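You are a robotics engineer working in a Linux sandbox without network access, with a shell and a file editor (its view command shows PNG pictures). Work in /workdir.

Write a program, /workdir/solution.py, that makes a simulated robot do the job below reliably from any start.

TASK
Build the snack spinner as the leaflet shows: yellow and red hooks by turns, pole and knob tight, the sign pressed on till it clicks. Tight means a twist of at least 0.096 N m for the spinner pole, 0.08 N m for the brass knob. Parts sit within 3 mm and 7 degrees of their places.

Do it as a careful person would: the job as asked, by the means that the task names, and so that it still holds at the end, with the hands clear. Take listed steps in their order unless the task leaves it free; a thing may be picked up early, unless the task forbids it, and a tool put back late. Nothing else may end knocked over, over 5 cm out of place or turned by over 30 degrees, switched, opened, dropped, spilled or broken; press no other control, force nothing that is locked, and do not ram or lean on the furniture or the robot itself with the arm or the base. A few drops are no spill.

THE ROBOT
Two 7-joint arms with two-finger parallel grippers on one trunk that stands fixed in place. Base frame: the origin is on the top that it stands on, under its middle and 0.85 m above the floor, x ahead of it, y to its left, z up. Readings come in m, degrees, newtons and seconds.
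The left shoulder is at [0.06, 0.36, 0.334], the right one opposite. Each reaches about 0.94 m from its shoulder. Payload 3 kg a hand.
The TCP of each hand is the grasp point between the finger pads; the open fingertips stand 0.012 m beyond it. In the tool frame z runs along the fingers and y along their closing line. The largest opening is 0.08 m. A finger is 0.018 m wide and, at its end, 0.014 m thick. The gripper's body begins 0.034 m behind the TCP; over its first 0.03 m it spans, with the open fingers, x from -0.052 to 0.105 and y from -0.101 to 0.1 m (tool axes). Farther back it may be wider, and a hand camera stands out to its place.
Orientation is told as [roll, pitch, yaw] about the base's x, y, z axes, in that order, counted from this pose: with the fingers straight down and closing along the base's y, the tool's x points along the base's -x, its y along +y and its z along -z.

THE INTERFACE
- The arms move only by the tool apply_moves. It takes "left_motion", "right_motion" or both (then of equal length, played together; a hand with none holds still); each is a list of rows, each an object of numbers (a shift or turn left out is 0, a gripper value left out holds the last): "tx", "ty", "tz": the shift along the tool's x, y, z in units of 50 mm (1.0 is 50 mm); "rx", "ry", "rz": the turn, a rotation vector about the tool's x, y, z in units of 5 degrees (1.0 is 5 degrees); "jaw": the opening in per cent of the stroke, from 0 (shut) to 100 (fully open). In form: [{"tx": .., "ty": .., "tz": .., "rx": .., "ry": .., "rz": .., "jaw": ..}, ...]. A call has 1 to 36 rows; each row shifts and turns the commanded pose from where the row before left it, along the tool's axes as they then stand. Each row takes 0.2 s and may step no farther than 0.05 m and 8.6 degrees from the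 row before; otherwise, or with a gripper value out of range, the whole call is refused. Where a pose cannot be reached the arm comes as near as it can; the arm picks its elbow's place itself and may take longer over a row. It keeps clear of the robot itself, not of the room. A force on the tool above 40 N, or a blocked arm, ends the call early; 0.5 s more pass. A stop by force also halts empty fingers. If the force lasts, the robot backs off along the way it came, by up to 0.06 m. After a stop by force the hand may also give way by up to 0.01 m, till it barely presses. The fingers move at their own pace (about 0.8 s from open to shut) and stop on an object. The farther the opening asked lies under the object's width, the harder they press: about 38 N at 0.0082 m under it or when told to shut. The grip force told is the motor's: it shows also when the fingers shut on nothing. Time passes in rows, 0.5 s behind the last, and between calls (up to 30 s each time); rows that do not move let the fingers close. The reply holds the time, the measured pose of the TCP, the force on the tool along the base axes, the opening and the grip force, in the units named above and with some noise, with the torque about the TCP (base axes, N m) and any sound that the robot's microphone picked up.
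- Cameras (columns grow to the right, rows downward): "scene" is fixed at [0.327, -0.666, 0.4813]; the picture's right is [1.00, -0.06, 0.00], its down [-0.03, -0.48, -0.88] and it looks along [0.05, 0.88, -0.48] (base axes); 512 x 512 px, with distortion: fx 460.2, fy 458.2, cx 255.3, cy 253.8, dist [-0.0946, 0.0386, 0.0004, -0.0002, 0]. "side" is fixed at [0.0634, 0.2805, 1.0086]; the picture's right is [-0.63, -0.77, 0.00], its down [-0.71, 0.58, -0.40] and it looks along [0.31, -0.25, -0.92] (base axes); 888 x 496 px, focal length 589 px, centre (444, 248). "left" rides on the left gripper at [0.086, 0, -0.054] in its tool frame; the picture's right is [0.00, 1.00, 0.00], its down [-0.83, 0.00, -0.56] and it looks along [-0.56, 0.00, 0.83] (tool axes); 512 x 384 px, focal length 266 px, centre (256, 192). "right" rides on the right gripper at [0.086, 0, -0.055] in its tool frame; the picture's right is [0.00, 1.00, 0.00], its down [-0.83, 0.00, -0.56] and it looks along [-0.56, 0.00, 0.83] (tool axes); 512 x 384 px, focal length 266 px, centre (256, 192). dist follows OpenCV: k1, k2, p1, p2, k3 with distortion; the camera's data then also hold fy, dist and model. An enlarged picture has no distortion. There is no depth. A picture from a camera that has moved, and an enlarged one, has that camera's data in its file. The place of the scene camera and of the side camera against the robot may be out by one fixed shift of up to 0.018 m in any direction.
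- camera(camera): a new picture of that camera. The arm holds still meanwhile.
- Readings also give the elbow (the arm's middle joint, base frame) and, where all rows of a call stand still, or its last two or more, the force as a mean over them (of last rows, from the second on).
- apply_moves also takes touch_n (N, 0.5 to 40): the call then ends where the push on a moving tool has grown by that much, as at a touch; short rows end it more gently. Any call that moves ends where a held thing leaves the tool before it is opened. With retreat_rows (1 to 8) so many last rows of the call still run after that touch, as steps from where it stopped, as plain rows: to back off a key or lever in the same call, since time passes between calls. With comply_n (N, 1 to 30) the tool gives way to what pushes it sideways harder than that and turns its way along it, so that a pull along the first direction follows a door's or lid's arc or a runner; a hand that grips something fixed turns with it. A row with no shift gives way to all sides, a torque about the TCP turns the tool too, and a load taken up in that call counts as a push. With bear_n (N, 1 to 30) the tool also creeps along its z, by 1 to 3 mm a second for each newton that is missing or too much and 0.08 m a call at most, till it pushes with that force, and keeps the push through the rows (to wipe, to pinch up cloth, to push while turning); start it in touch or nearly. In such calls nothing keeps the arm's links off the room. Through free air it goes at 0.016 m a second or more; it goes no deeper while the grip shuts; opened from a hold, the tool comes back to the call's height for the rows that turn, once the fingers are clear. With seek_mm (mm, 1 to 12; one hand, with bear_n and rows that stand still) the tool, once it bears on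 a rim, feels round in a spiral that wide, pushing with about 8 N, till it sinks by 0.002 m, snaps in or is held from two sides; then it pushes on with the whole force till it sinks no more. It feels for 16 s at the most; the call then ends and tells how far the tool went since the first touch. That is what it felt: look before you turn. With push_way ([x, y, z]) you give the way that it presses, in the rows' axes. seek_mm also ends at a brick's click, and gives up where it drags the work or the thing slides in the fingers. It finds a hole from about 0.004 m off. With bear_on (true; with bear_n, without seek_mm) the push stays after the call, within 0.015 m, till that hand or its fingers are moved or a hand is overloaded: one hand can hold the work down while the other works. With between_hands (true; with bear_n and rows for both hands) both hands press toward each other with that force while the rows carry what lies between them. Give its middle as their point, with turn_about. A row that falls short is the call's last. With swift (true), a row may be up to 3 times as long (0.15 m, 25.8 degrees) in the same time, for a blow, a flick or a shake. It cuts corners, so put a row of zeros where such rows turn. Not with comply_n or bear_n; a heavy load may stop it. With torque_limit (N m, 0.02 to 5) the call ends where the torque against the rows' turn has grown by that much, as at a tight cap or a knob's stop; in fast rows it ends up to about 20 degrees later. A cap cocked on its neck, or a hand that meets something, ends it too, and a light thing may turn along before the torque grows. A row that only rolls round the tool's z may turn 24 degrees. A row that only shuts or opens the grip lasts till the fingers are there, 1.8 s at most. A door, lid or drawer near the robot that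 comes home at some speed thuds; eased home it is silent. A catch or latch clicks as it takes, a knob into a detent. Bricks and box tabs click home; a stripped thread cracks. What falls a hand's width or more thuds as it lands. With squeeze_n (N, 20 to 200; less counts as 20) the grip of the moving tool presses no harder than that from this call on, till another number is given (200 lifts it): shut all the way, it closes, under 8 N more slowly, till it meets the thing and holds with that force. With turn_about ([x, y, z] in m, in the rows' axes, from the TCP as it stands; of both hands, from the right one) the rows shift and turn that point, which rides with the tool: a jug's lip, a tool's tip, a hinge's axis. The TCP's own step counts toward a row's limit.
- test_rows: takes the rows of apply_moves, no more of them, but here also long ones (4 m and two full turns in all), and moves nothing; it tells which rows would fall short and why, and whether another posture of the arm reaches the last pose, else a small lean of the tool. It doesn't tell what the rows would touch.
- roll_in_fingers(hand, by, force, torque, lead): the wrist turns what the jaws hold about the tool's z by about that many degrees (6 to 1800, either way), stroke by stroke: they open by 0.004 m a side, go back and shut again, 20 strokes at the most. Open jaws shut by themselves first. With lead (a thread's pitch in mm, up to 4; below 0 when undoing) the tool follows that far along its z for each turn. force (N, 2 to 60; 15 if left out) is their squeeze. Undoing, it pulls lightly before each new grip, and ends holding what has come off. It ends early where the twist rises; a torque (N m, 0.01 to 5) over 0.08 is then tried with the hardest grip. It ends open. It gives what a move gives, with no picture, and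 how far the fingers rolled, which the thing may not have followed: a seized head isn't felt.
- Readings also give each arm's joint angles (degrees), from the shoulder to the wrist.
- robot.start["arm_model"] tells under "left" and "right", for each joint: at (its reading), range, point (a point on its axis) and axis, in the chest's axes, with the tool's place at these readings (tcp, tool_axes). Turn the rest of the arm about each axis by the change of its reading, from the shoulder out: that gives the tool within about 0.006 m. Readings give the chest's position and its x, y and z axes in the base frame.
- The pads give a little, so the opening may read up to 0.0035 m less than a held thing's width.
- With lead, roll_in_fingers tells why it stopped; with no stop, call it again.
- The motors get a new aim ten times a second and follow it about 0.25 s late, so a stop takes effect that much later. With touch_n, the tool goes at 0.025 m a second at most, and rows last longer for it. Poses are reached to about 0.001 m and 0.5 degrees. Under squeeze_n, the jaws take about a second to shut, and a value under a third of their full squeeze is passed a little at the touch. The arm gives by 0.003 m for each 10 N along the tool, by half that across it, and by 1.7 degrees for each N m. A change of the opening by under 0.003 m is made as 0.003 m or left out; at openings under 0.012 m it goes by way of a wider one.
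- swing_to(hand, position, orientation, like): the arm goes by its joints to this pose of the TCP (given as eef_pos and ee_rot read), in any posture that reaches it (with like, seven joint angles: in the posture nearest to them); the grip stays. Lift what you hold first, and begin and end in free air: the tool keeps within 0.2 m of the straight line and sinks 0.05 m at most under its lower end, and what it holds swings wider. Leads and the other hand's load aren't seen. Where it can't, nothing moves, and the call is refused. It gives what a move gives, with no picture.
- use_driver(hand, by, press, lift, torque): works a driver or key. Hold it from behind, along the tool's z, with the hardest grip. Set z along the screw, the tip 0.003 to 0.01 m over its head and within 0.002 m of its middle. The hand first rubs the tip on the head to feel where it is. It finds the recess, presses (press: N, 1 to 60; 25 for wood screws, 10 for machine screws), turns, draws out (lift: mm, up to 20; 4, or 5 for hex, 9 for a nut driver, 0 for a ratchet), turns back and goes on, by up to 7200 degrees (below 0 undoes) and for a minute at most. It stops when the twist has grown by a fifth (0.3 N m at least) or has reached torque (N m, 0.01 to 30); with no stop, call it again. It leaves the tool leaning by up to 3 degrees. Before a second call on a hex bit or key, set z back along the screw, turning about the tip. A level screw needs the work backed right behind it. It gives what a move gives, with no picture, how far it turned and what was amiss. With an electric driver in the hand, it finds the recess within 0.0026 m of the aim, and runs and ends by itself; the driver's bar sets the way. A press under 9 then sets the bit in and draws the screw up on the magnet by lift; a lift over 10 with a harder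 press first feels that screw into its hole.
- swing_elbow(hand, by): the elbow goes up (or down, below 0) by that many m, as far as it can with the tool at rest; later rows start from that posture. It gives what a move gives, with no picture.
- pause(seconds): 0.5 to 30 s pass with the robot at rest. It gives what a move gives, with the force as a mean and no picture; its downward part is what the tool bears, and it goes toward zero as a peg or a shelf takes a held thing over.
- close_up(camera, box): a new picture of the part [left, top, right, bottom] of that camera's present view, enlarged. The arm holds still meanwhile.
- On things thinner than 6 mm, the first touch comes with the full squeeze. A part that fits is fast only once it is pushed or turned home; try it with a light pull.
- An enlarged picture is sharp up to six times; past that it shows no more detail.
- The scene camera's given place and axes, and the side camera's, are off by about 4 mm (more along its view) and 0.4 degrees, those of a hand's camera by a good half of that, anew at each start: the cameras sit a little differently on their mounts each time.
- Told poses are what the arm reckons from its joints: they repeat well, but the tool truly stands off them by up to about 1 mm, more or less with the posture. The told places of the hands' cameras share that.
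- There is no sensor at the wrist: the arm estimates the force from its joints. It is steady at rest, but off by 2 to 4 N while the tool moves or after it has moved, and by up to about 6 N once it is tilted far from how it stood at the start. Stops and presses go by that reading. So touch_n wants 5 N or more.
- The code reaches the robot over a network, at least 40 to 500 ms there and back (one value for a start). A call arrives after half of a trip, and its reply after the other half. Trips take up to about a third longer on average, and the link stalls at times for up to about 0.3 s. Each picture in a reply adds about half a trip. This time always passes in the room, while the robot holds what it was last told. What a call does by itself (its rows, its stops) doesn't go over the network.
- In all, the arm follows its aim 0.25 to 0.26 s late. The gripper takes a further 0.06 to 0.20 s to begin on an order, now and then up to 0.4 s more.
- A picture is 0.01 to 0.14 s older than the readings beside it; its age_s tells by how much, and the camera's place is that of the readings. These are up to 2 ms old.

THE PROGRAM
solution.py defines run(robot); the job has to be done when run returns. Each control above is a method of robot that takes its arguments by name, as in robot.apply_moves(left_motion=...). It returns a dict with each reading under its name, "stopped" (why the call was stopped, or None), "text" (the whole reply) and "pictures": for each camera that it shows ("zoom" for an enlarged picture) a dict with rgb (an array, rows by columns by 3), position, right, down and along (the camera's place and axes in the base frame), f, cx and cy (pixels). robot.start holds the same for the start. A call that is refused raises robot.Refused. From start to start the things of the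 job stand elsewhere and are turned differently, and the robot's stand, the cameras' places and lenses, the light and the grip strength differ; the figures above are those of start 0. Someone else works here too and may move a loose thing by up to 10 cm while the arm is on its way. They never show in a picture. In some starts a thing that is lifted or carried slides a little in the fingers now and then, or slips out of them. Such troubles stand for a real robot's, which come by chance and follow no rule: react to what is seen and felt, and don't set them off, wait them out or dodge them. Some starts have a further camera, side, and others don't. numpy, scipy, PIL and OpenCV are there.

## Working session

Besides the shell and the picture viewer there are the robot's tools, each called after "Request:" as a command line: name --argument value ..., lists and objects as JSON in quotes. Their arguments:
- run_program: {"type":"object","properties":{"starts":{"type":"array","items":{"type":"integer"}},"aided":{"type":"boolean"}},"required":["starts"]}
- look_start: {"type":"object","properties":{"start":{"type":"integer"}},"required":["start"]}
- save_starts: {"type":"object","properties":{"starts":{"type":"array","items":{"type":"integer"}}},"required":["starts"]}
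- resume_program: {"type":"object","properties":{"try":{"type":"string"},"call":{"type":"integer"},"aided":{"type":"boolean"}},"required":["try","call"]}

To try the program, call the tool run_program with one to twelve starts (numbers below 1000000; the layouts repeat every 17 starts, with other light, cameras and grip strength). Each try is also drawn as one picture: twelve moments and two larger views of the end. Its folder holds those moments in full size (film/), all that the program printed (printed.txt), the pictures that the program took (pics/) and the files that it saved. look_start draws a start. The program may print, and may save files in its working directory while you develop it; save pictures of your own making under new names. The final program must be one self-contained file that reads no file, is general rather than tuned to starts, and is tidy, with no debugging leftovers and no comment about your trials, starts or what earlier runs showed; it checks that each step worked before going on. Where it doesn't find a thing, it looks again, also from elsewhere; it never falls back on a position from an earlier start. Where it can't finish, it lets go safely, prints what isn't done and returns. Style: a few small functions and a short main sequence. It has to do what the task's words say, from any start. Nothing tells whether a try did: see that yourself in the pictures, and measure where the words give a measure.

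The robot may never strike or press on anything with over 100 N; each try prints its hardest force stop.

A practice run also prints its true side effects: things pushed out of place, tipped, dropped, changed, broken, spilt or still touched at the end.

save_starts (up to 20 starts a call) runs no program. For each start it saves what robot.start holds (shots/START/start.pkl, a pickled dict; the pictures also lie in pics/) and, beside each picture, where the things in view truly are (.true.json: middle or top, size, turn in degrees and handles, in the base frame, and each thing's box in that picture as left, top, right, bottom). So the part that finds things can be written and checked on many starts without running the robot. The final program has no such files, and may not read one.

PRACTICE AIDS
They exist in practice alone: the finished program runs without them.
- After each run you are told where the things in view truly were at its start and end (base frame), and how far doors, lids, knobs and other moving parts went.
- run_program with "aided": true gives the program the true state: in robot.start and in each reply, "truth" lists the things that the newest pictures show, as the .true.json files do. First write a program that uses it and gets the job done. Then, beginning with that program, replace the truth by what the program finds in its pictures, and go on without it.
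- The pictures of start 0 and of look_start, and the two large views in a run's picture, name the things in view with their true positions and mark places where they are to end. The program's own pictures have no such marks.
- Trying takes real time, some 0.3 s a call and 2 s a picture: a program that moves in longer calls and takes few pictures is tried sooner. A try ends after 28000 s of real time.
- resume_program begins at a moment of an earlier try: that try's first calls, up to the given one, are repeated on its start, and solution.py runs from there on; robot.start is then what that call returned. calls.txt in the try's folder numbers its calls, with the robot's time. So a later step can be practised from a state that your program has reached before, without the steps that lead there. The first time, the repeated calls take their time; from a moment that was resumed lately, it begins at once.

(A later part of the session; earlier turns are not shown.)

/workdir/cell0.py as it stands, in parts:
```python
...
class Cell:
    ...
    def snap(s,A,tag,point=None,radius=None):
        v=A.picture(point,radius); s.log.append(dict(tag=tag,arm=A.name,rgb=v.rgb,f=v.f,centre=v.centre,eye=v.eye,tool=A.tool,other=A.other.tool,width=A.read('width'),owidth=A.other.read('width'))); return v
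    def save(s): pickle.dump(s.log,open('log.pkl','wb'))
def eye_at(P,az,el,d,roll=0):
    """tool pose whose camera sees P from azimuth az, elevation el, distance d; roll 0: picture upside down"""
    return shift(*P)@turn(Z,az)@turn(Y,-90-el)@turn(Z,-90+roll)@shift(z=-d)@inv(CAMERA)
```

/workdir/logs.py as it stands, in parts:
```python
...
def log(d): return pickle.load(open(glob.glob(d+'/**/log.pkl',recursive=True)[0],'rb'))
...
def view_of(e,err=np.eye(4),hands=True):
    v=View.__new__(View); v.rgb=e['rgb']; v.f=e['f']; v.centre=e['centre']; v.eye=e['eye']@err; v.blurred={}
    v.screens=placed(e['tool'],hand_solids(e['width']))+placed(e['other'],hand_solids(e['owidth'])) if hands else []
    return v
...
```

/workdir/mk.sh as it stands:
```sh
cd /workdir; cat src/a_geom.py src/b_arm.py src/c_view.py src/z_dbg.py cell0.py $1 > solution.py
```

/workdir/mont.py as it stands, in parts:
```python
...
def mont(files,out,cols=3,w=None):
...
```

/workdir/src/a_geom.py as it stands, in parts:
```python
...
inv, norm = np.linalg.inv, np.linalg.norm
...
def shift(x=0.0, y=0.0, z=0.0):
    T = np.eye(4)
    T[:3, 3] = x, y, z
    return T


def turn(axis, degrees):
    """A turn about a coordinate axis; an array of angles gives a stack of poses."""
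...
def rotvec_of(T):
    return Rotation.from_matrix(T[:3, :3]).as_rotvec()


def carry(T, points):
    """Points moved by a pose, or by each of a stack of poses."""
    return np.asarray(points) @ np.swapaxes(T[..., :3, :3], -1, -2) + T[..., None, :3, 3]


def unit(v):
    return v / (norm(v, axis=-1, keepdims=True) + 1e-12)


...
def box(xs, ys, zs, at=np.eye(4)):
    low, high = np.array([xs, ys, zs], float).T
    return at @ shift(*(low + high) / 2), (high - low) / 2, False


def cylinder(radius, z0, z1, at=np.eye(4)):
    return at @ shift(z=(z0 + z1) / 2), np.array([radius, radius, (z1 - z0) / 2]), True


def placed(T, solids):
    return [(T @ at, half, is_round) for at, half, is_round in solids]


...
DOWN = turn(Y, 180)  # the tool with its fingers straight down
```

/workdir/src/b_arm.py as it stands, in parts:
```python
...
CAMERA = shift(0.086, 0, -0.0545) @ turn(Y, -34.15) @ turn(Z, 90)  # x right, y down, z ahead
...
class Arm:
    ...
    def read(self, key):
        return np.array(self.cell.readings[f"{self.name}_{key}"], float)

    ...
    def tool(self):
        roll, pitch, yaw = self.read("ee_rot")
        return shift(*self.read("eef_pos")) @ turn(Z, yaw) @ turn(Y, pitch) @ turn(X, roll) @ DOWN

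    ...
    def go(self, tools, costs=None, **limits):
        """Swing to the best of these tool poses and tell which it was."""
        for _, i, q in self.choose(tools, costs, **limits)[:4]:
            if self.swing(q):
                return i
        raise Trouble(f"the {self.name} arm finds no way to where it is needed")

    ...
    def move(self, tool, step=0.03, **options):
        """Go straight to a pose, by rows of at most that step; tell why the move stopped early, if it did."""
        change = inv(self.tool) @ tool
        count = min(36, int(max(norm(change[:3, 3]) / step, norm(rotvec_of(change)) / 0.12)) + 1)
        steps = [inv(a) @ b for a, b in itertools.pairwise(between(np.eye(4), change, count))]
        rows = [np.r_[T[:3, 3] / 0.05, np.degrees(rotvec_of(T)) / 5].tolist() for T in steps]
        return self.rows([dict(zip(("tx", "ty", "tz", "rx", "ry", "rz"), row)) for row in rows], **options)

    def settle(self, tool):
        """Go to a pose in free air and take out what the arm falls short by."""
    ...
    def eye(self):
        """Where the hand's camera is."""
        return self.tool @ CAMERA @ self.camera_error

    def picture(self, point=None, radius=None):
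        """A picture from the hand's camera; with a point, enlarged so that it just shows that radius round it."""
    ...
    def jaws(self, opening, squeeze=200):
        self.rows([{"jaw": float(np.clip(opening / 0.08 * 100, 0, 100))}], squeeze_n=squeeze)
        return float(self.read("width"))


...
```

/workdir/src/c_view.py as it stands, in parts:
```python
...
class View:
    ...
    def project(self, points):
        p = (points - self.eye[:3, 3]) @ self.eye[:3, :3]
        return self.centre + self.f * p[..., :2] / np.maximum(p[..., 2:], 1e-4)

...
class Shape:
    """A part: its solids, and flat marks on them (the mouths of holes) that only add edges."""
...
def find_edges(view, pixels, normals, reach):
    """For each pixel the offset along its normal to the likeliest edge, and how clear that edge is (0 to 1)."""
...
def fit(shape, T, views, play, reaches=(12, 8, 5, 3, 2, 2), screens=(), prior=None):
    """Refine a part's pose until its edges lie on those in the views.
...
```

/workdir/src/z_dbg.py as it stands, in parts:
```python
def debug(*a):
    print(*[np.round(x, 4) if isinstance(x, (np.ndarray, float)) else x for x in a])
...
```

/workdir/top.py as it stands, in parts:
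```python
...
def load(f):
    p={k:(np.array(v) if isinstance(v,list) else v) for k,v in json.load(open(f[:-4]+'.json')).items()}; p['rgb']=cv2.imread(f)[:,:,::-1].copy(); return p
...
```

```bash
cd /workdir && cat src/c_view.py && cat src/z_dbg.py && cat cell0.py && cat logs.py && cat dims.py && cat cal.py
```

```text
# ---------------------------------------------------------------- pictures

class View:
    """A picture with the camera that took it."""

    def __init__(self, picture, camera_error, screens):
        self.rgb, self.blurred, self.screens = picture["rgb"], {}, screens
        self.f, self.centre = picture["f"], np.array([picture["cx"], picture["cy"]]) - 0.5
        told = shift(*picture["position"])
        told[:3, :3] = Rotation.from_matrix(np.transpose([picture[k] for k in ("right", "down", "along")])).as_matrix()
        self.eye = told @ camera_error

    def project(self, points):
        p = (points - self.eye[:3, 3]) @ self.eye[:3, :3]
        return self.centre + self.f * p[..., :2] / np.maximum(p[..., 2:], 1e-4)

    def rays(self, pixels):
        flat = (np.asarray(pixels, float) - self.centre) / self.f
        return unit(np.concatenate([flat, np.ones(flat.shape[:-1] + (1,))], -1)) @ self.eye[:3, :3].T

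    def at_height(self, pixels, z):
        rays = self.rays(pixels)
        return self.eye[:3, 3] + rays * (z - self.eye[2, 3]) / np.minimum(rays[..., 2:], -1e-3)

    def sample(self, pixels, blur):
        if blur not in self.blurred:
            self.blurred[blur] = cv2.GaussianBlur(np.sqrt(self.rgb.astype(np.float32) + 8) * 16, (0, 0), blur)
        pixels = pixels.astype(np.float32)
        return cv2.remap(self.blurred[blur], pixels[..., 0], pixels[..., 1], cv2.INTER_LINEAR, borderMode=cv2.BORDER_REPLICATE)

    def shows(self, points, border=4):
        pixels = self.project(points)
        return ((pixels > border) & (pixels < np.array(self.rgb.shape[1::-1]) - border)).all(-1)


def hidden(points, eye, solids):
    """Which points lie behind one of the solids, seen from the eye."""
    behind = np.zeros(len(points), bool)
    for at, half, is_round in solids:
        half = half - 0.0001
        p = (points - at[:3, 3]) @ at[:3, :3]
        d = (eye - points) @ at[:3, :3] + 1e-12
        low, high = np.sort([(-half - p) / d, (half - p) / d], 0)
        enter, leave = np.maximum(low.max(1), 0), np.minimum(high.min(1), 1)
        if is_round:
            a, b = (d[:, :2] ** 2).sum(1), (p[:, :2] * d[:, :2]).sum(1)
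            root = np.sqrt(np.maximum(b * b - a * ((p[:, :2] ** 2).sum(1) - half[0] ** 2), 0))
            enter, leave = np.maximum(enter, (-b - root) / a), np.minimum(leave, (-b + root) / a)
        behind |= enter < leave
    return behind


def line(a, b, spacing):
    """Points along a straight edge, each followed by the edge's direction."""
    a, b = np.array(a, float), np.array(b, float)
    count = int(norm(b - a) / spacing)
    return np.c_[a + np.outer((np.arange(count) + 0.5) / max(count, 1), b - a), np.tile(unit(b - a), (count, 1))]


def edges_of(solid, eye, spacing):
    """The rims, corners and outline of a solid."""
    at, half, is_round = solid
    if is_round:
        radius, _, height = half
        a = np.linspace(0, 2 * np.pi, int(2 * np.pi * radius / spacing) + 6, endpoint=False)
        edges = [np.c_[radius * np.cos(a), radius * np.sin(a), z + 0 * a, -np.sin(a), np.cos(a), 0 * a] for z in {-height, height}]
        x, y, _ = carry(inv(at), [eye])[0]
        for side in (-1, 1) if np.hypot(x, y) > radius else ():
            b = np.arctan2(y, x) + side * np.arccos(radius / np.hypot(x, y))
            edges.append(line(*[(radius * np.cos(b), radius * np.sin(b), z) for z in (-height, height)], spacing))
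    else:
        corners = sorted(set(itertools.product(*zip(-half, half))))
        edges = [line(a, b, spacing) for a, b in itertools.combinations(corners, 2) if np.count_nonzero(np.subtract(a, b)) == 1]
    edges = np.concatenate(edges)
    return np.c_[carry(at, edges[:, :3]), edges[:, 3:] @ at[:3, :3].T]


class Shape:
    """A part: its solids, and flat marks on them (the mouths of holes) that only add edges."""

    def __init__(self, solids, marks=()):
        self.solids, self.marks = list(solids), list(marks)
        self.middle = np.mean([at[:3, 3] for at, _, _ in self.solids or self.marks], 0)

    def outline(self, T, view, screens=()):
        """Points on the edges that the view shows (in the part's frame), with the edges' normals in the picture."""
        eye = carry(inv(T), [view.eye[:3, 3]])[0]
        spacing = max(0.0003, 5 * norm(eye - self.middle) / view.f)
        edges = np.concatenate([edges_of(solid, eye, spacing) for solid in self.solids + self.marks])
        points = carry(T, edges[:, :3])
        seen = view.shows(points) & ~hidden(points, view.eye[:3, 3], placed(T, self.solids) + view.screens + list(screens))
        along = unit(view.project(points + 1e-4 * edges[:, 3:] @ T[:3, :3].T) - view.project(points))
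        return edges[seen, :3], along[seen, ::-1] * [1, -1]


def find_edges(view, pixels, normals, reach):
    """For each pixel the offset along its normal to the likeliest edge, and how clear that edge is (0 to 1)."""
    steps = np.arange(-reach - 2, reach + 3) * 1.0
    along = normals[:, ::-1] * [1, -1]
    spots = pixels[:, None] + steps[:, None] * normals[:, None]
    profile = sum(view.sample(spots + s * along[:, None], 0.9 if reach < 8 else 1.4) for s in (-2, 0, 2)) / 3
    slope = norm(profile[:, 2:] - profile[:, :-2], axis=-1) / 2
    left, middle, right = slope[:, :-2], slope[:, 1:-1], slope[:, 2:]
    clear = middle ** 2 / (middle ** 2 + 3.0 ** 2) * (middle >= left) * (middle >= right)
    best = (clear * middle ** 0.25 * np.exp(-(steps[2:-2] / reach) ** 2)).argmax(1)
    pick = np.arange(len(best)), best
    offset = steps[2:-2][best] + 0.5 * (left - right)[pick] / np.minimum((left - 2 * middle + right)[pick], -1e-6)
    return offset, clear[pick]


def fit(shape, T, views, play, reaches=(12, 8, 5, 3, 2, 2), screens=(), prior=None):
    """Refine a part's pose until its edges lie on those in the views.

    play holds how far the part may be from its prior pose: along (m) and about (degrees) its own x, y and z.
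    The result is the pose and the share of the edges that were found there.
    """
    prior = T if prior is None else prior
    weight = 1 / np.maximum(np.r_[play[:3], np.radians(play[3:])], 1e-7) ** 2
    quality = 0.0
    for reach in reaches:
        slopes, gaps, clears = [], [], []
        for view in views:
            points, normals = shape.outline(T, view, screens)
            if len(points) == 0:
                continue
            pixels = view.project(carry(T, points))
            offset, clear = find_edges(view, pixels, normals, reach)
            nudged = view.project(carry(T @ NUDGES, points))
            slopes.append(((nudged - pixels) * normals).sum(-1).T / 1e-6)
            gaps.append(offset)
            clears.append(clear)
        if sum(map(len, gaps)) < 15:
            return T, 0.0
        slopes, gaps, clears = map(np.concatenate, (slopes, gaps, clears))
        away = inv(prior) @ T
        away, step = np.r_[away[:3, 3], rotvec_of(away)], np.zeros(6)
        for scale in reach * np.array([1, 0.6, 0.4, 0.3]):
            trust = 0.2 * clears / (1 + ((gaps - slopes @ step) / scale) ** 2) ** 2
            step = np.linalg.solve(slopes.T * trust @ slopes + np.diag(weight), slopes.T * trust @ gaps - weight * away)
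        T = T @ pose(step[:3], step[3:])
        quality = np.mean(clears * np.exp(-(gaps - slopes @ step) ** 2 / 3))
    return T, quality


NUDGES = np.array([pose(v[:3], v[3:]) for v in np.eye(6) * 1e-6])


def debug(*a):
    print(*[np.round(x, 4) if isinstance(x, (np.ndarray, float)) else x for x in a])
np.set_printoptions(suppress=True, linewidth=200)
import pickle
class Cell:
    def __init__(s, robot):
        s.robot=robot; s.readings=dict(robot.start); s.arms=[Arm(s,'left'),Arm(s,'right')]; s.extra=[]; s.dy=0; s.log=[]
        s.truth={t['name']:t for t in robot.start.get('truth',[])}
    def lens(s,n): return s.robot.start['pictures'][n]['f'],np.array([512,384])
    def obstacles(s):
        return [box((-1,1),(-2,2),(-1,0)),box((0.68,1),(-2,2),(0,2)),box((0.19,1),(0.525+s.dy,1),(0,2)),box((0.2,1),(-1,-0.31+s.dy),(0,0.28)),
          box((-0.3,0.05),(-0.05,0.05),(0,0.12)),box((-0.4,0.02),(-0.03,0.03),(0,1)),box((0,0.2),(-0.2,0.45),(0,0.33),shift(0.5)@turn(Y,36))]+s.extra
    def snap(s,A,tag,point=None,radius=None):
        v=A.picture(point,radius); s.log.append(dict(tag=tag,arm=A.name,rgb=v.rgb,f=v.f,centre=v.centre,eye=v.eye,tool=A.tool,other=A.other.tool,width=A.read('width'),owidth=A.other.read('width'))); return v
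    def save(s): pickle.dump(s.log,open('log.pkl','wb'))
def eye_at(P,az,el,d,roll=0):
    """tool pose whose camera sees P from azimuth az, elevation el, distance d; roll 0: picture upside down"""
    return shift(*P)@turn(Z,az)@turn(Y,-90-el)@turn(Z,-90+roll)@shift(z=-d)@inv(CAMERA)
import pickle,glob,numpy as np,cv2
from mont import mont
def runs(n): return sorted(glob.glob('/workdir/runs/*'))[-n:]
def log(d): return pickle.load(open(glob.glob(d+'/**/log.pkl',recursive=True)[0],'rb'))
for f in ('a_geom','b_arm','c_view','z_dbg'): exec(open(f'/workdir/src/{f}.py').read())
def view_of(e,err=np.eye(4),hands=True):
    v=View.__new__(View); v.rgb=e['rgb']; v.f=e['f']; v.centre=e['centre']; v.eye=e['eye']@err; v.blurred={}
    v.screens=placed(e['tool'],hand_solids(e['width']))+placed(e['other'],hand_solids(e['owidth'])) if hands else []
    return v
def draw(v,items,k=1,crop=None):
    im=cv2.resize(v.rgb[:,:,::-1],None,fx=k,fy=k,interpolation=cv2.INTER_CUBIC).copy()
    for sh,T in items:
        p,n=sh.outline(T,v)
        for u in v.project(carry(T,p)): cv2.circle(im,tuple(int(x) for x in ((u+0.5)*k-0.5)*16),12,(255,0,255),-1,cv2.LINE_AA,4)
    return im
from logs import *
from scipy.optimize import least_squares
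def fit_dims(make,x0,Ts,groups,names=None,rounds=(6,4,3,2,2,2),lock=None,verbose=True):
    """make(x)->Shape; Ts: poses; groups: views per pose; fits dims (mm) and poses"""
    x=np.array(x0,float); Ts=list(Ts); n=len(x)
    for reach in rounds:
        J=[];g=[];c=[]
        for k,(T,vs) in enumerate(zip(Ts,groups)):
            for v in vs:
                sh=make(x); eye=carry(inv(T),[v.eye[:3,3]])[0]; sp=max(0.0003,5*norm(eye-sh.middle)/v.f)
                for si,so in enumerate(sh.solids+sh.marks):
                    e=edges_of(so,eye,sp); P=carry(T,e[:,:3])
                    seen=v.shows(P)&~hidden(P,v.eye[:3,3],placed(T,sh.solids)+v.screens)
                    if not seen.any(): continue
                    e=e[seen];P=P[seen]; px=v.project(P); al=unit(v.project(P+1e-4*e[:,3:]@T[:3,:3].T)-px); nr=al[:,::-1]*[1,-1]
                    off,cl=find_edges(v,px,nr,reach); j=np.zeros((len(P),n+6*len(Ts)))
                    loc=carry(inv(so[0]),e[:,:3])/np.maximum(so[1],1e-9)
                    for i in range(n):
                        y=x.copy();y[i]+=1e-3;s2=make(y);s2=(s2.solids+s2.marks)[si]
                        j[:,i]=((v.project(carry(T@s2[0],loc*s2[1]))-px)*nr).sum(1)/1e-3
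                    j[:,n+6*k:n+6*k+6]=((v.project(carry(T@NUDGES,e[:,:3]))-px)*nr).sum(-1).T/1e-6*np.array([1e-3]*3+[np.radians(1)]*3)
                    J.append(j);g.append(off);c.append(cl)
        J,g,c=map(np.concatenate,(J,g,c)); st=np.zeros(J.shape[1]); W=np.eye(J.shape[1])*1.0
        if lock is not None:
            for k in range(len(Ts)):
                for i in lock: W[n+6*k+i,n+6*k+i]=1e9
        for sc in reach*np.array([1,.6,.4,.3]):
            t=c/(1+((g-J@st)/sc)**2)**2; st=np.linalg.solve(J.T*t@J+W,J.T*t@g)
        x+=st[:n]
        for k in range(len(Ts)): s=st[n+6*k:n+6*k+6]; Ts[k]=Ts[k]@pose(s[:3]*1e-3,np.radians(s[3:]))
    if verbose: print({a:round(float(b),2) for a,b in zip(names or range(n),x)},'q',np.mean(c*np.exp(-(g-J@st)**2/3)).round(2),[ (T[:3,3]*1000).round(1) for T in Ts[:3]])
    return x,Ts
m=1e-3
def cyl(r,a,b,at=np.eye(4)): return cylinder(r*m,a*m,b*m,at)
def bx(xs,ys,zs,at=np.eye(4)): return box(*[np.array(v)*m for v in (xs,ys,zs)],at)
from logs import *
from scipy.optimize import least_squares
ERR={}
for d in sorted(glob.glob('runs/008*')):
    l=log(d)
    for arm in ('right','left'):
        es=[e for e in l if e['tag']=='stud' and e['arm']==arm]; obs=[]
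        for e in es:
            g=e['rgb'].astype(float).mean(2); bg=np.median(g); m=(g>bg+0.3*(g[120:260,160:350].max()-bg)).astype(np.uint8)
            m=cv2.morphologyEx(m,cv2.MORPH_CLOSE,np.ones((5,5)))
            cs=cv2.findContours(m,cv2.RETR_EXTERNAL,cv2.CHAIN_APPROX_NONE)[0]
            cs=[c for c in cs if cv2.contourArea(c)>300]; c=min(cs,key=lambda c:norm(c.mean((0,1))-[256,192]))
            M=cv2.moments(cv2.convexHull(c)); obs.append([M['m10']/M['m00'],M['m01']/M['m00']])
        P0=view_of(es[0]).at_height(obs[0],0.028)
        def res(x):
            r=[]
            for e,o in zip(es,obs):
                v=view_of(e,pose(x[:3],x[3:6])); r+=list((v.project(x[6:])-o)*norm(x[6:]-v.eye[:3,3])/v.f/0.0002)
            return np.r_[r,x[:3]/0.003,x[3:6]/0.005]
        s=least_squares(res,np.r_[np.zeros(6),P0],x_scale=0.001)
        sd=np.sqrt(np.diag(inv(s.jac.T@s.jac)))
        print(d[-7:],arm,'t',(s.x[:3]*1000).round(2),'r',np.degrees(s.x[3:6]).round(2),'P',(s.x[6:]*1000).round(2),'rms mm',(np.sqrt((s.fun[:-6]**2).mean())*0.2).round(2),'sd',(sd[:3]*1000).round(2),np.degrees(sd[3:6]).round(2))
        ERR[d,arm]=pose(s.x[:3],s.x[3:6])
pickle.dump(ERR,open('err.pkl','wb'))
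```

```bash
cd /workdir && cat e1.py && cat mont.py && cat t.py | head -50 && ls start0 start0/pics && ls runs && cat tools_sum.py
```

```text
def run(robot):
    c=Cell(robot); L,R=c.arms
    tr=lambda n: np.array(c.truth[n]['centre'])
    P=tr('spinner foot')*[1,1,0]+[0,0,0.036]
    pole=tr('spinner pole'); sg=tr('snack sign')
    base=[cylinder(0.02,0,0.21,shift(*pole[:2])),cylinder(0.05,0,0.08,shift(*sg[:2])),box((0,1),(-1,1),(0,0.045))]
    c.extra=base
    L.move(shift(0.45,0.38,0.38)@DOWN)
    for A in (R,L):
        for az,el,d,roll,ox,oy in [(180,56,0.16,0,30,0),(180,56,0.16,0,-30,0),(180,56,0.3,0,0,0),(120,56,0.17,0,25,-20),(60,70,0.15,0,-25,-20),(-120,56,0.17,0,0,20),(-60,70,0.15,0,0,-25),(180,85,0.15,0,0,20),(180,40,0.2,0,0,-25),(180,70,0.2,30,-30,0),(180,70,0.2,-30,30,0),(180,56,0.13,0,0,0)]:
            try: A.go([eye_at(P,az,el,d,roll)@CAMERA@turn(Y,ox)@turn(X,oy)@inv(CAMERA)])
            except Trouble as e: print(e,az,el); continue
            c.snap(A,'stud',P,0.01)
            if d==0.3:
                for w in (0.03,0.08):
                    A.jaws(w)
                    for s in (-1,1): c.snap(A,'finger',carry(A.tool,[(0.005,s*(w/2+0.006),0)])[0],0.016)
        if A is R:
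          for n,rad in (('spinner foot',0.09),('bearing ring',0.02),('spinner hub',0.04),('brass knob',0.03),('snack sign',0.055)):
            for azs,el in (((180,150,-150,120),80),((180,150,120),45),((90,60,120),45)):
                try: A.go([eye_at(tr(n),az,el,d,r) for d in (0.17,0.22,0.28) for az in azs for r in (0,60,-60)],np.repeat([0,1,2.],3*len(azs)))
                except Trouble as e: print(e,n,el); continue
                c.snap(A,n,tr(n),rad)
          A.go([eye_at([0.33,-0.12,0],180,70,0.35,0)]); c.snap(A,'board',[0.33,-0.12,0],0.12)
          A.go([eye_at([0.33,-0.12,0],90,50,0.3,0)]); c.snap(A,'board',[0.33,-0.12,0],0.12)
        A.go([shift(0.45,-0.2 if A is R else 0.38,0.4)@DOWN])
    c.save()
import sys,cv2,numpy as np
def mont(files,out,cols=3,w=None):
    ims=[cv2.imread(f) if isinstance(f,str) else f for f in files]
    if w: ims=[cv2.resize(i,(w,int(i.shape[0]*w/i.shape[1])),interpolation=cv2.INTER_AREA if w<i.shape[1] else cv2.INTER_CUBIC) for i in ims]
    H=max(i.shape[0] for i in ims);W=max(i.shape[1] for i in ims)
    rows=(len(ims)+cols-1)//cols
    o=np.zeros((rows*H,cols*W,3),np.uint8)
    for k,i in enumerate(ims):
        o[k//cols*H:k//cols*H+i.shape[0],k%cols*W:k%cols*W+i.shape[1]]=i
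        if isinstance(files[k],str): cv2.putText(o,files[k].split('/')[-1][:-4],(k%cols*W+3,k//cols*H+12),0,0.4,(0,255,255),1)
    cv2.imwrite(out,o)
if __name__=='__main__':
    w=int(sys.argv[3]); mont(sys.argv[4:],sys.argv[1],int(sys.argv[2]),w or None)
from dims import *
ERR=pickle.load(open('err.pkl','rb'))
ims=[]
def each(make,x0,T,vs,names,play,lock=None,show=1):
    Ts=[fit(make(x0),T,[v],play,(20,12,8,5,3))[0] for v in vs]
    x,Ts=fit_dims(make,x0,Ts,[[v] for v in vs],names,lock=lock,rounds=(6,4,3,2,2,2,2)); ims.append(draw(vs[show],[(make(x),Ts[show])]))
for d in ('runs/008_start3','runs/008_start20'):
    l=log(d); V=lambda tag:[view_of(e,ERR[d,'right']) for e in l if e['tag']==tag and e['arm']=='right']
    each(lambda x:Shape([cyl(13,x[1],8-x[1]),cyl(x[2],0,8)],[cyl(x[0],8,8)]),[5.3,0.6,12.4],shift(0.259,-0.153,0.01),V('bearing ring'),['r','c','R2'],[2e-3]*3+[0,0,0],lock=[3,4,5])
    each(lambda x:Shape([cyl(29,0,22)],[cyl(x[0],22,22)]+[bx((x[1]-x[2],x[1]+x[2]),(-x[3],x[3]),(22,22),turn(Z,60*k)) for k in range(6)]),[5.5,19,4,4],shift(0.356,-0.095,0.01)@turn(Z,-87),V('spinner hub'),['r','hole r','hx','hy'],[2e-3]*3+[0,0,3],lock=[3,4])
    each(lambda x:Shape([cyl(13,0,x[0]),cyl(x[1],x[0],x[2]),cyl(x[3],x[2],x[4])],[cyl(x[5],0,0)]),[14,13,29,3.2,40,3],shift(0.325,-0.174,0.023)@turn(Z,39)@turn(Y,90)@shift(z=-0.0205),V('brass knob'),['h1','R2','h2','pin','h','hole'],[2e-3]*3+[3,0,0],lock=[4,5],show=0)
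    each(lambda x:Shape([cyl(x[0],0,x[1]),bx((-44,44),(-x[2],x[2]),(x[3],x[4]))]),[7.3,13,2.5,14,64],shift(0.447,-0.116,0.01)@turn(Z,-87),V('snack sign'),['R','h1','t','z0','z1'],[2e-3]*3+[0,0,2],lock=[3,4],show=2)
    each(lambda x:Shape([cyl(4,x[0],x[1]),cyl(x[2],x[0]+1,36)]),[22,34.5,3],shift(0.274,0.104,0.0),V('stud'),['h1','h2','r2'],[1e-3]*3+[0,0,0],lock=[3,4,5],show=3)
    vs=V('spinner foot'); f=lambda x:Shape([cyl(85,x[0],x[1]),cyl(x[2],0,22),cyl(4,22,35)])
    x,Ts=fit_dims(f,[1,20,83],[shift(0.274,0.1036,0)],[vs],lock=[2,3,4,5]); ims.append(draw(vs[2],[(f(x),Ts[0])]))
    v=V('board')[0]
mont(ims[:6],'/tmp/m.png',3)
l=log('runs/008_start3')
mont([e['rgb'][:,:,::-1] for e in l if e['tag']=='finger'][:4],'/tmp/m2.png',2)
for e in l:
    if e['tag']=='finger': print(e['width'],e['f'],e['centre'])
start0:
pics

start0/pics:
000_left.json
000_left.png
000_right.json
000_right.png
000_scene.json
000_scene.png
000_side.json
000_side.png
002_start0
003_start0
004_start0
005_start0
006_start3
007_start12
007_start3
007_start4
007_start8
008_start20
008_start3
import json,pickle,glob
for s in range(17):
    st=pickle.load(open(f'shots/{s}/start.pkl','rb'))
    t=json.load(open(f'shots/{s}/pics/000_scene.true.json'))
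    print('==',s,list(st['pictures']), st['left_eef_pos'],st['right_eef_pos'],st['left_ee_rot'],st['right_ee_rot'], 'scene',st['pictures']['scene']['position'], 'side', st['pictures'].get('side',{}).get('position'))
    hk=''
    for th in t['things']:
        if 'hook' in th['name'] and 'board' not in th['name']:
            hk+=th['name'][0]; last=th; continue
        if 'curtain' in th['name']: continue
        print('   ',th['name'],th['centre'],th.get('size'),th.get('yaw'),th.get('tilt'))
    print('   ',hk,last['centre'],last['size'],last['yaw'])
```

View /workdir/start0/pics/000_scene.png

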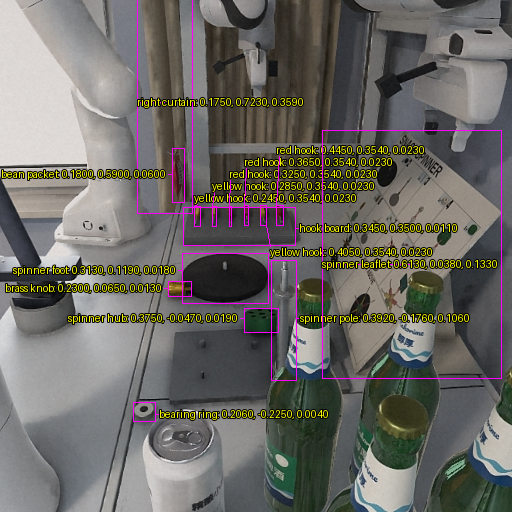

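View /workdir/start0/pics/000_side.png

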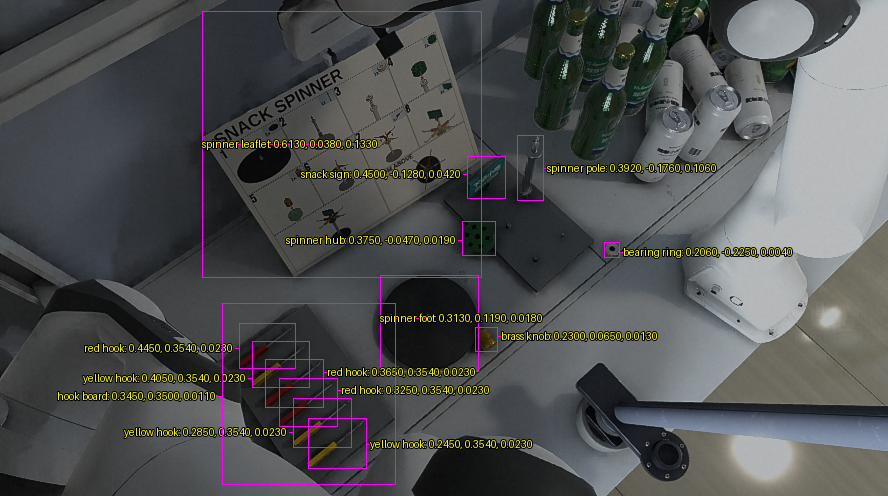

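```bash
cd /workdir && python3 - <<'E'
from logs import *
for d in ('runs/008_start3',):
    l=log(d)
    es=[e for e in l if e['tag']=='finger']
    mont([e['rgb'][:,:,::-1] for e in es][:4],'/tmp/m.png',2)
    for e in es: print(e['arm'],e['width'],e['f'],e['centre'])
    print([e['tag'] for e in l])
E
python3 - <<'E'
import json
for s in range(17):
    t=json.load(open(f'/workdir/shots/{s}/pics/000_scene.true.json'))
    o=[]
    for th in t['things']:
        n=th['name']
        if n in ('spinner foot','spinner pole','snack sign','spinner hub','bearing ring','brass knob','hook board'):
            o.append(n.split()[-1]+' '+','.join(str(int(round(v*1000))) for v in th['centre'])+('/%d'%th['yaw'] if th.get('yaw') is not None else '')+('t%d'%th['tilt'] if th.get('tilt') else ''))
    print(s,' | '.join(o))
E
```

```text
right 0.0296 1089.7 [ 511.5 -244.7]
right 0.0296 1089.7 [   3.6 -244.7]
right 0.0802 1089.7 [ 810.5 -244.7]
right 0.0802 1089.7 [-295.4 -244.7]
left 0.0304 1089.7 [ 511.5 -244.7]
left 0.0304 1089.7 [   3.6 -244.7]
left 0.0802 1089.7 [ 810.5 -244.7]
left 0.0802 1089.7 [-295.4 -244.7]
['stud', 'stud', 'stud', 'finger', 'finger', 'finger', 'finger', 'stud', 'stud', 'stud', 'stud', 'stud', 'stud', 'stud', 'stud', 'spinner foot', 'spinner foot', 'spinner foot', 'bearing ring', 'bearing ring', 'bearing ring', 'spinner hub', 'spinner hub', 'spinner hub', 'brass knob', 'brass knob', 'brass knob', 'snack sign', 'snack sign', 'snack sign', 'board', 'board', 'stud', 'stud', 'stud', 'finger', 'finger', 'finger', 'finger', 'stud', 'stud', 'stud', 'stud', 'stud', 'stud', 'stud', 'stud']
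0 foot 313,119,18/-63 | ring 206,-225,4/179 | hub 375,-47,19/-82t17 | pole 392,-176,106/-88 | knob 230,65,13/87t91 | sign 450,-128,42/-88 | board 345,350,11/-90
1 foot 318,190,18/-133 | ring 436,-129,4/89 | hub 354,-7,21/-93 | pole 381,-78,106/-93 | knob 292,-96,23/-43t91 | sign 443,-36,42/-93 | board 342,449,11/-89
2 foot 275,154,18/177 | ring 293,-91,9/74t25 | hub 393,-91,19/65t17 | pole 401,-218,106/-87 | knob 307,-162,23/85t91 | sign 459,-170,42/-87 | board 345,350,11/-90
3 foot 274,104,18/-131 | ring 259,-153,14/135 | hub 356,-95,21/-87 | pole 389,-163,106/-87 | knob 325,-174,23/39t91 | sign 447,-116,42/-87 | board 345,350,11/-90
4 foot 362,116,18/-107 | ring 221,-169,14/-156 | hub 203,-88,17/90t13 | pole 375,-185,106/-90 | knob 289,-169,23/116t91 | sign 435,-140,42/-90 | board 355,354,11/-78
5 foot 273,144,18/2 | ring 222,-131,14/-147 | hub 326,-95,19/64t18 | pole 372,-218,106/-85 | knob 92,-206,13/-12t91 | sign 428,-168,42/-85 | board 350,352,11/-90
6 foot 325,109,18/-14 | ring 233,-132,14/-75 | hub 321,-70,20/97t19 | pole 382,-195,106/-89 | knob 248,-218,23/-101t91 | sign 441,-148,42/-89 | board 348,354,11/-98
7 foot 258,218,18/-128 | ring 420,41,4/-160 | hub 325,-119,21/-16 | pole 387,-125,106/-92 | knob 259,-14,23/169t91 | sign 449,-82,42/-92 | board 363,455,11/-82
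8 foot 362,165,18/-113 | ring 231,-117,11/74t33 | hub 360,-27,21/-138 | pole 391,-139,106/-93 | knob 277,-77,23/0t91 | sign 454,-98,42/-93 | board 357,401,11/-85
9 foot 244,98,18/-106 | ring 483,-134,11/-180t39 | hub 350,-70,20/103t19 | pole 350,-204,106/-111 | knob 270,-162,23/95t91 | sign 422,-183,42/-111 | board 339,348,11/-94
10 foot 330,143,18/85 | ring 427,-81,12/127t43 | hub 330,-129,21/-93 | pole 356,-201,106/-93 | knob 286,-227,23/-115t91 | sign 418,-159,42/-93 | board 356,351,11/-92
11 foot 282,115,18/-160 | ring 293,-111,14/-5 | hub 351,-96,21/-95 | pole 375,-169,106/-95 | knob 281,-56,23/-76t91 | sign 439,-130,42/-95 | board 354,346,11/-94
12 foot 370,95,18/-23 | ring 248,-51,4/32 | hub 348,-109,21/22 | pole 366,-222,106/-98 | knob 289,-207,23/50t91 | sign 431,-185,42/-98 | board 364,348,11/-95
13 foot 354,152,18/176 | ring 484,-209,4/55 | hub 377,-67,21/171 | pole 375,-185,106/-90 | sign 435,-140,42/-90 | board 345,350,11/-90
14 foot 301,99,18/58 | ring 217,-138,14/-66 | hub 365,-168,21/15 | pole 365,-229,106/-86 | knob 213,-200,23/-131t91 | sign 422,-180,42/-86 | board 345,350,11/-90
15 foot 301,130,18/-178 | ring 464,-165,10/-122t34 | hub 357,-55,17/-41t13 | pole 361,-192,106/-93 | knob 163,-10,13/-44t91 | sign 424,-150,42/-93 | board 358,355,11/-92
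16 foot 254,105,18/8 | ring 223,-149,14/147 | hub 307,-98,21/14 | pole 362,-205,106/-89 | knob 287,-203,23/-110t91 | sign 421,-160,42/-89 | board 345,346,11/-93
```

View /tmp/m.png

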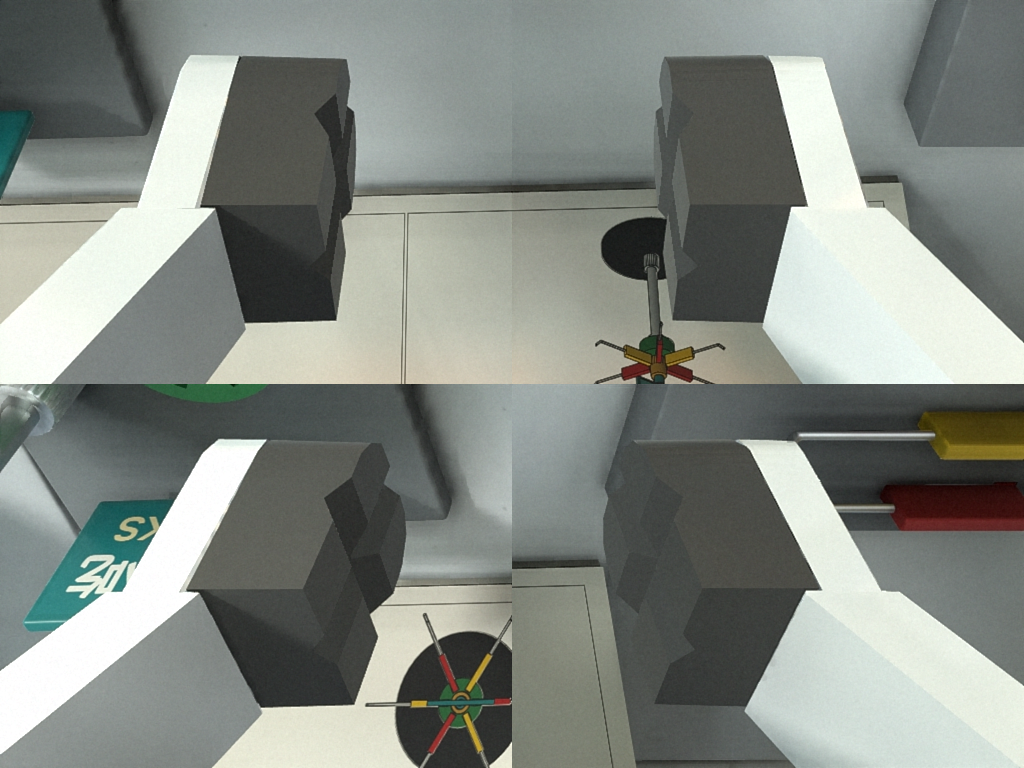

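```bash
cd /workdir && cat > fing.py <<'E'
from logs import *
from scipy.optimize import least_squares
ERR=pickle.load(open('err.pkl','rb'))
data=[]
for d in ('runs/008_start3','runs/008_start20'):
    for e in log(d):
        if e['tag']=='finger':
            v=view_of(e,ERR[d,e['arm']],False); s=-1 if e['centre'][0]>256 else 1
            data.append((d,e,v,s,0.08 if e['width']>0.07 else e['width']))
def edges(x):
    xa,y0,y1,yb,zb,yc0,yc1=x
    return [((xa,y0,-5),(xa,y1,8)),((7,yb,zb),(-7,yb,zb)),((xa,yc0,-5),(xa,yc1,8)),((xa,3.5,zb),(xa,6.5,zb)),((-xa,1.5,zb),(-xa,6,zb))]
def pts(x,s,w,k):
    a,b=np.array(edges(x)[k])*1e-3; t=np.linspace(0,1,14)[:,None]; p=a+t*(b-a); p[:,1]=s*(p[:,1]+w/2); return p
x=np.array([8.8,8.5,8.5,7,-6.5,14,14.]); dw=np.zeros(len(data))
cams=sorted({(d,e['arm']) for d,e,*_ in data}); dc=np.zeros((4,3))
for reach in (16,10,6,4,3,3):
    obs=[]
    for i,(d,e,v,s,w) in enumerate(data):
        for k in range(5):
            P=carry(e['tool'],pts(x,s,w+dw[i//2],k)+dc[cams.index((d,e['arm']))]); px=v.project(P); al=unit(px[-1]-px[0]); n=np.tile(al[::-1]*[1,-1],(len(px),1))
            off,cl=find_edges(v,px,n,reach); obs.append((i,k,px+n*off[:,None],n,cl))
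    def res(y):
        r=[]
        for i,k,q,n,cl in obs:
            d,e,v,s,w=data[i]; c=cams.index((d,e['arm']))
            r+=list(((v.project(carry(e['tool'],pts(y[:7],s,w+y[7+i//2]*1e-3,k)+y[15+3*c:18+3*c]*1e-3))-q)*n).sum(1)*cl)
        return np.r_[r,y[7:15]*np.array([3,300]*4),y[15:]*20]
    so=least_squares(res,np.r_[x,dw[:8]*1e3,dc.ravel()*1e3],loss='soft_l1'); x=so.x[:7]; dw[:8]=so.x[7:15]*1e-3; dc=so.x[15:].reshape(4,3)*1e-3
print(x.round(2),(dw[:8]*1e3).round(2),(dc*1e3).round(2),np.median(abs(so.fun)))
ims=[]
for i,(d,e,v,s,w) in enumerate(data):
    im=v.rgb[:,:,::-1].copy()
    for k in range(5):
        for u in v.project(carry(e['tool'],pts(x,s,w+dw[i//2],k)+dc[cams.index((d,e['arm']))])): cv2.circle(im,tuple(int(a*16) for a in u),20,(255,0,255),-1,cv2.LINE_AA,4)
    ims.append(im)
mont([ims[i] for i in (2,3,14,15)],'/tmp/m.png',2)
E
python3 fing.py
```

```text
[ 8.79  9.47  9.48  8.35 -5.59 14.4  14.3 ] [-0.13  0.   -0.13  0.    0.01 -0.    0.15 -0.  ] [[-0.02 -0.11 -0.24]
 [-0.73  0.12 -0.21]
 [ 0.02  0.28  0.17]
 [ 0.14 -0.14  0.37]] 0.5479228363963031
```

View /tmp/m.png

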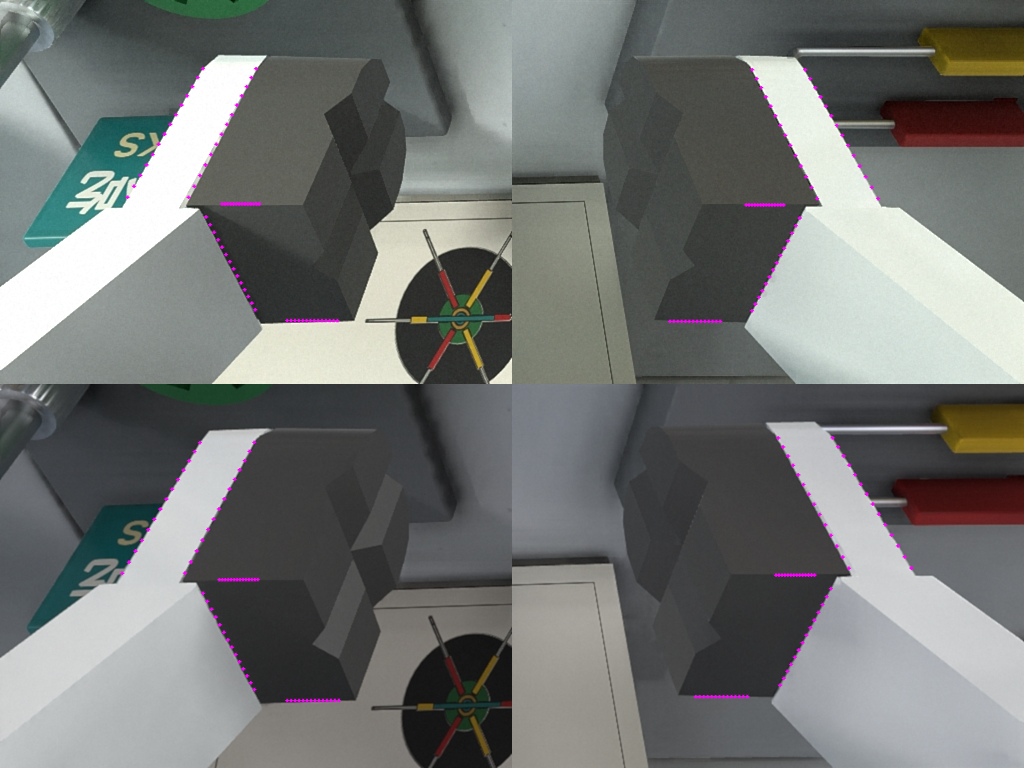

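```bash
cd /workdir && cat >> cell0.py <<'E'
def seg(a,b): return box(*[sorted(v) for v in zip(np.array(a)*1e-3,np.array(b)*1e-3)])
FE=[seg((8.79,9.47,-5),(8.79,9.47,8)),seg((-7,8.35,-5.6),(7,8.35,-5.6)),seg((8.79,14.35,-5),(8.79,14.35,8)),seg((8.79,3,-5.6),(8.79,7,-5.6)),seg((-8.79,1.5,-5.6),(-8.79,6,-5.6))]
def calibrate(A):
    A.camera_error=np.eye(4)
    side=placed(shift(y=0.04),FE); mirror=[(shift(*(at[:3,3]*[1,-1,1])),h,r) for at,h,r in side]
    sh=Shape([],side+mirror); views=[A.picture(p,0.018) for p in carry(A.tool,[(0.005,0.047,0),(0.005,-0.047,0)])]
    for v in views: v.screens=[]
    T,q=max((fit(sh,A.tool@CAMERA@shift(x,y)@inv(CAMERA),views,(4e-3,4e-3,4e-3,.2,.2,.2),(16,12,8,5,3,2),prior=A.tool) for x in (-3e-3,0,3e-3) for y in (-3e-3,0,3e-3)),key=lambda f:f[1])
    A.camera_error=inv(views[0].eye)@A.tool@inv(T)@views[0].eye
    debug('cal',A.name,q,A.camera_error[:3,3]*1000,np.degrees(rotvec_of(A.camera_error)))
def say(A,tag):
    r=A.cell.readings; t=r['text']
    debug(tag,'t=%.0f'%r['time_s'],A.tool[:3,3]*1000,'F',A.read('ft_force').round(1),'M',A.read('torque').round(2),'w',A.read('width'),'g',A.read('grip_force'),'|',r['stopped'],'|',' '.join(l for l in t.split('\n') if not l.startswith(('left_','right_','time_s','chest')))[:400])
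def tru(c,n):
    return {t['name']:t for t in c.robot.camera(camera='scene').get('truth',[])}.get(n)
E
cat > e2.py <<'E'
def run(robot):
    c=Cell(robot); L,R=c.arms
    tr=lambda n: np.array(c.truth[n]['centre'])
    F=tr('spinner foot')*[1,1,0]; pole=tr('spinner pole')*[1,1,0]; sg=tr('snack sign')
    c.extra=[cylinder(0.014,0,0.202,shift(*pole)),cylinder(0.05,0,0.08,shift(*sg[:2])),box((0,1),(-1,1),(0,0.045))]
    L.move(shift(0.45,0.38,0.38)@DOWN)
    calibrate(L); calibrate(R)
    for el,d,az in ((20,0.3,90),(40,0.25,150),(56,0.3,180)):
        try: R.go([eye_at(pole+[0,0,0.12],az+a,el,d+dd,r) for a in (0,20,-20,40) for dd in (0,0.05) for r in (0,90,-90,180)])
        except Trouble as e: print(e); continue
        c.snap(R,'pole',pole+[0,0,0.11],0.11); c.snap(R,'poletop',pole+[0,0,0.18],0.035); c.snap(R,'polebot',pole+[0,0,0.03],0.035)
    yaws=np.arange(-180,180,15)
    G=[shift(*pole)@shift(z=0.179)@turn(Z,y)@DOWN for y in yaws]
    i=R.go([shift(z=0.06)@g for g in G],abs(yaws)/100)
    c.extra=c.extra[1:]
    R.move(G[i]); R.settle(G[i]); say(R,'at')
    R.jaws(0); say(R,'grip')
    R.move(shift(z=0.02)@G[i],0.005); say(R,'lift')
    R.move(shift(z=0.07)@G[i]); say(R,'lift')
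    R.load=[cylinder(0.014,0,0.17)]
    c.snap(R,'held'); c.snap(R,'held',carry(R.tool,[(0,0,0.169)])[0],0.03); c.snap(R,'held',carry(R.tool,[(0,0,0.0)])[0],0.04)
    P=[shift(*F)@shift(z=0.036+0.169+0.005)@turn(Z,y)@DOWN for y in yaws]
    i=R.go([shift(z=0.04)@g for g in P],abs(yaws)/100)
    R.move(P[i]); R.settle(P[i]); say(R,'over')
    c.snap(R,'over',F+[0,0,0.036],0.03)
    L.go([eye_at(F+[0,0,0.04],az,el,d,r) for az in (90,60,30,120) for el in (20,30,40) for d in (0.18,0.22) for r in (0,90,-90,180)])
    c.snap(L,'over',F+[0,0,0.04],0.03)
    R.move(shift(z=-0.025)@P[i],0.002,touch_n=6); say(R,'touch')
    c.snap(L,'touch',F+[0,0,0.04],0.03)
    c.save()
E
sh mk.sh e2.py
```

```text
(no output)
```

Request:
run_program --starts '[3]' --aided true

```text
start 3: the program ran to its end; ended at 39 s after 43 calls; force stops 0; side effects: spinner pole is still touched; picture: runs/009_start3/film.png
truly, at the start (base frame, m): spinner foot middle [0.274, 0.104, 0.018], turned -131.0 degrees; bearing ring middle [0.259, -0.153, 0.014], turned 135.0 degrees; spinner hub middle [0.356, -0.095, 0.021], turned -87.0 degrees; yellow hook middle [0.245, 0.354, 0.023], turned -90.0 degrees; yellow hook middle [0.285, 0.354, 0.023], turned -90.0 degrees; red hook middle [0.325, 0.354, 0.023], turned -90.0 degrees; red hook middle [0.365, 0.354, 0.023], turned -90.0 degrees; yellow hook middle [0.405, 0.354, 0.023], turned -90.0 degrees; red hook middle [0.445, 0.354, 0.023], turned -90.0 degrees; spinner pole middle [0.389, -0.163, 0.106], turned -87.0 degrees; brass knob middle [0.325, -0.174, 0.023], turned 39.0 degrees; snack sign middle [0.447, -0.116, 0.042], turned -87.0 degrees; spinner leaflet middle [0.62, 0.066, 0.133], turned -88.0 degrees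; right curtain middle [0.176, 0.723, 0.359], slid to 0.6446 (shut 0.0, open 0.806); hook board middle [0.345, 0.35, 0.011], turned -90.0 degrees; bean packet middle [0.18, 0.59, 0.06], turned -90.0 degrees
truly, at the end (base frame, m): spinner foot middle [0.274, 0.104, 0.018], turned -131.0 degrees; bearing ring middle [0.258, -0.153, 0.014], turned 135.0 degrees; spinner hub middle [0.356, -0.095, 0.021], turned -87.0 degrees; yellow hook middle [0.245, 0.354, 0.023], turned -90.0 degrees; yellow hook middle [0.285, 0.354, 0.023], turned -90.0 degrees; red hook middle [0.325, 0.354, 0.023], turned -90.0 degrees; red hook middle [0.365, 0.354, 0.023], turned -90.0 degrees; yellow hook middle [0.405, 0.354, 0.023], turned -90.0 degrees; red hook middle [0.445, 0.354, 0.023], turned -90.0 degrees; spinner pole middle [0.274, 0.104, 0.122], turned -87.0 degrees; brass knob middle [0.324, -0.172, 0.023], turned 121.0 degrees; snack sign middle [0.447, -0.116, 0.042], turned -87.0 degrees; hook board middle [0.345, 0.35, 0.011], turned -90.0 degrees; spinner leaflet middle [0.62, 0.066, 0.133], turned -88.0 degrees; pole board middle [0.357, -0.12, 0.011], turned -87.0 degrees
truly, parts that move: right curtain slides from 0 (shut) to 806 (open) mm: 644.6 at the start, 644.6 to 644.6 on the way, 644.6 at the end; ring pull turns from 0 (shut) to 85 (open) degrees: -0 at the start, -0 to -0 on the way, -0 at the end
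cal left 0.8907 [-0.6679  0.8946 -0.8606] [ 0.0218 -0.0041  0.0124]
cal right 0.4667 [-0.579   1.1063 -0.2699] [0.0203 0.0475 0.0647]
at t=18 [ 389.3 -162.6  179.4] F [-1.   0.  -0.9] M [ 0.07  0.03 -0.03] w 0.0802 g 0.2 | None | right joints allow a turn about the tool's z of: [90.0, -250.0]
grip t=20 [ 389.3 -162.9  179.2] F [-0.8  0.1 -1.8] M [ 0.07  0.04 -0.08] w 0.0099 g 29.9 | None | right joints allow a turn about the tool's z of: [90.0, -250.0]
lift t=21 [ 388.7 -163.1  198.6] F [ 0.3  1.1 -3.3] M [0.   0.18 0.  ] w 0.0099 g 29.1 | None | right joints allow a turn about the tool's z of: [90.0, -280.0]
lift t=22 [ 389.3 -162.9  249.2] F [ 1.   1.1 -1.5] M [0.09 0.17 0.  ] w 0.0099 g 29.2 | None | right joints allow a turn about the tool's z of: [130.0, -280.0]
over t=34 [274.3 104.3 209.7] F [ 2.2  0.2 -2.1] M [ 0.19  0.3  -0.03] w 0.0099 g 28.8 | None | right joints allow a turn about the tool's z of: [40.0, -320.0]
touch t=39 [274.1 103.5 195.2] F [-2.  -2.3  1.1] M [ 0.33 -0.14  0.01] w 0.0099 g 29.0 | stopped in row 9 (right hand): the force on the tool changed by as much as was asked; the commanded pose now lies on the row's line, as far along as the tool got | right joints allow a turn about the tool's z of: [40.0, -320.0] stopped in row 9 (right hand): the force on the tool changed by as much as was asked; the commanded pose now lies on the row's line, as far along as the tool got
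```

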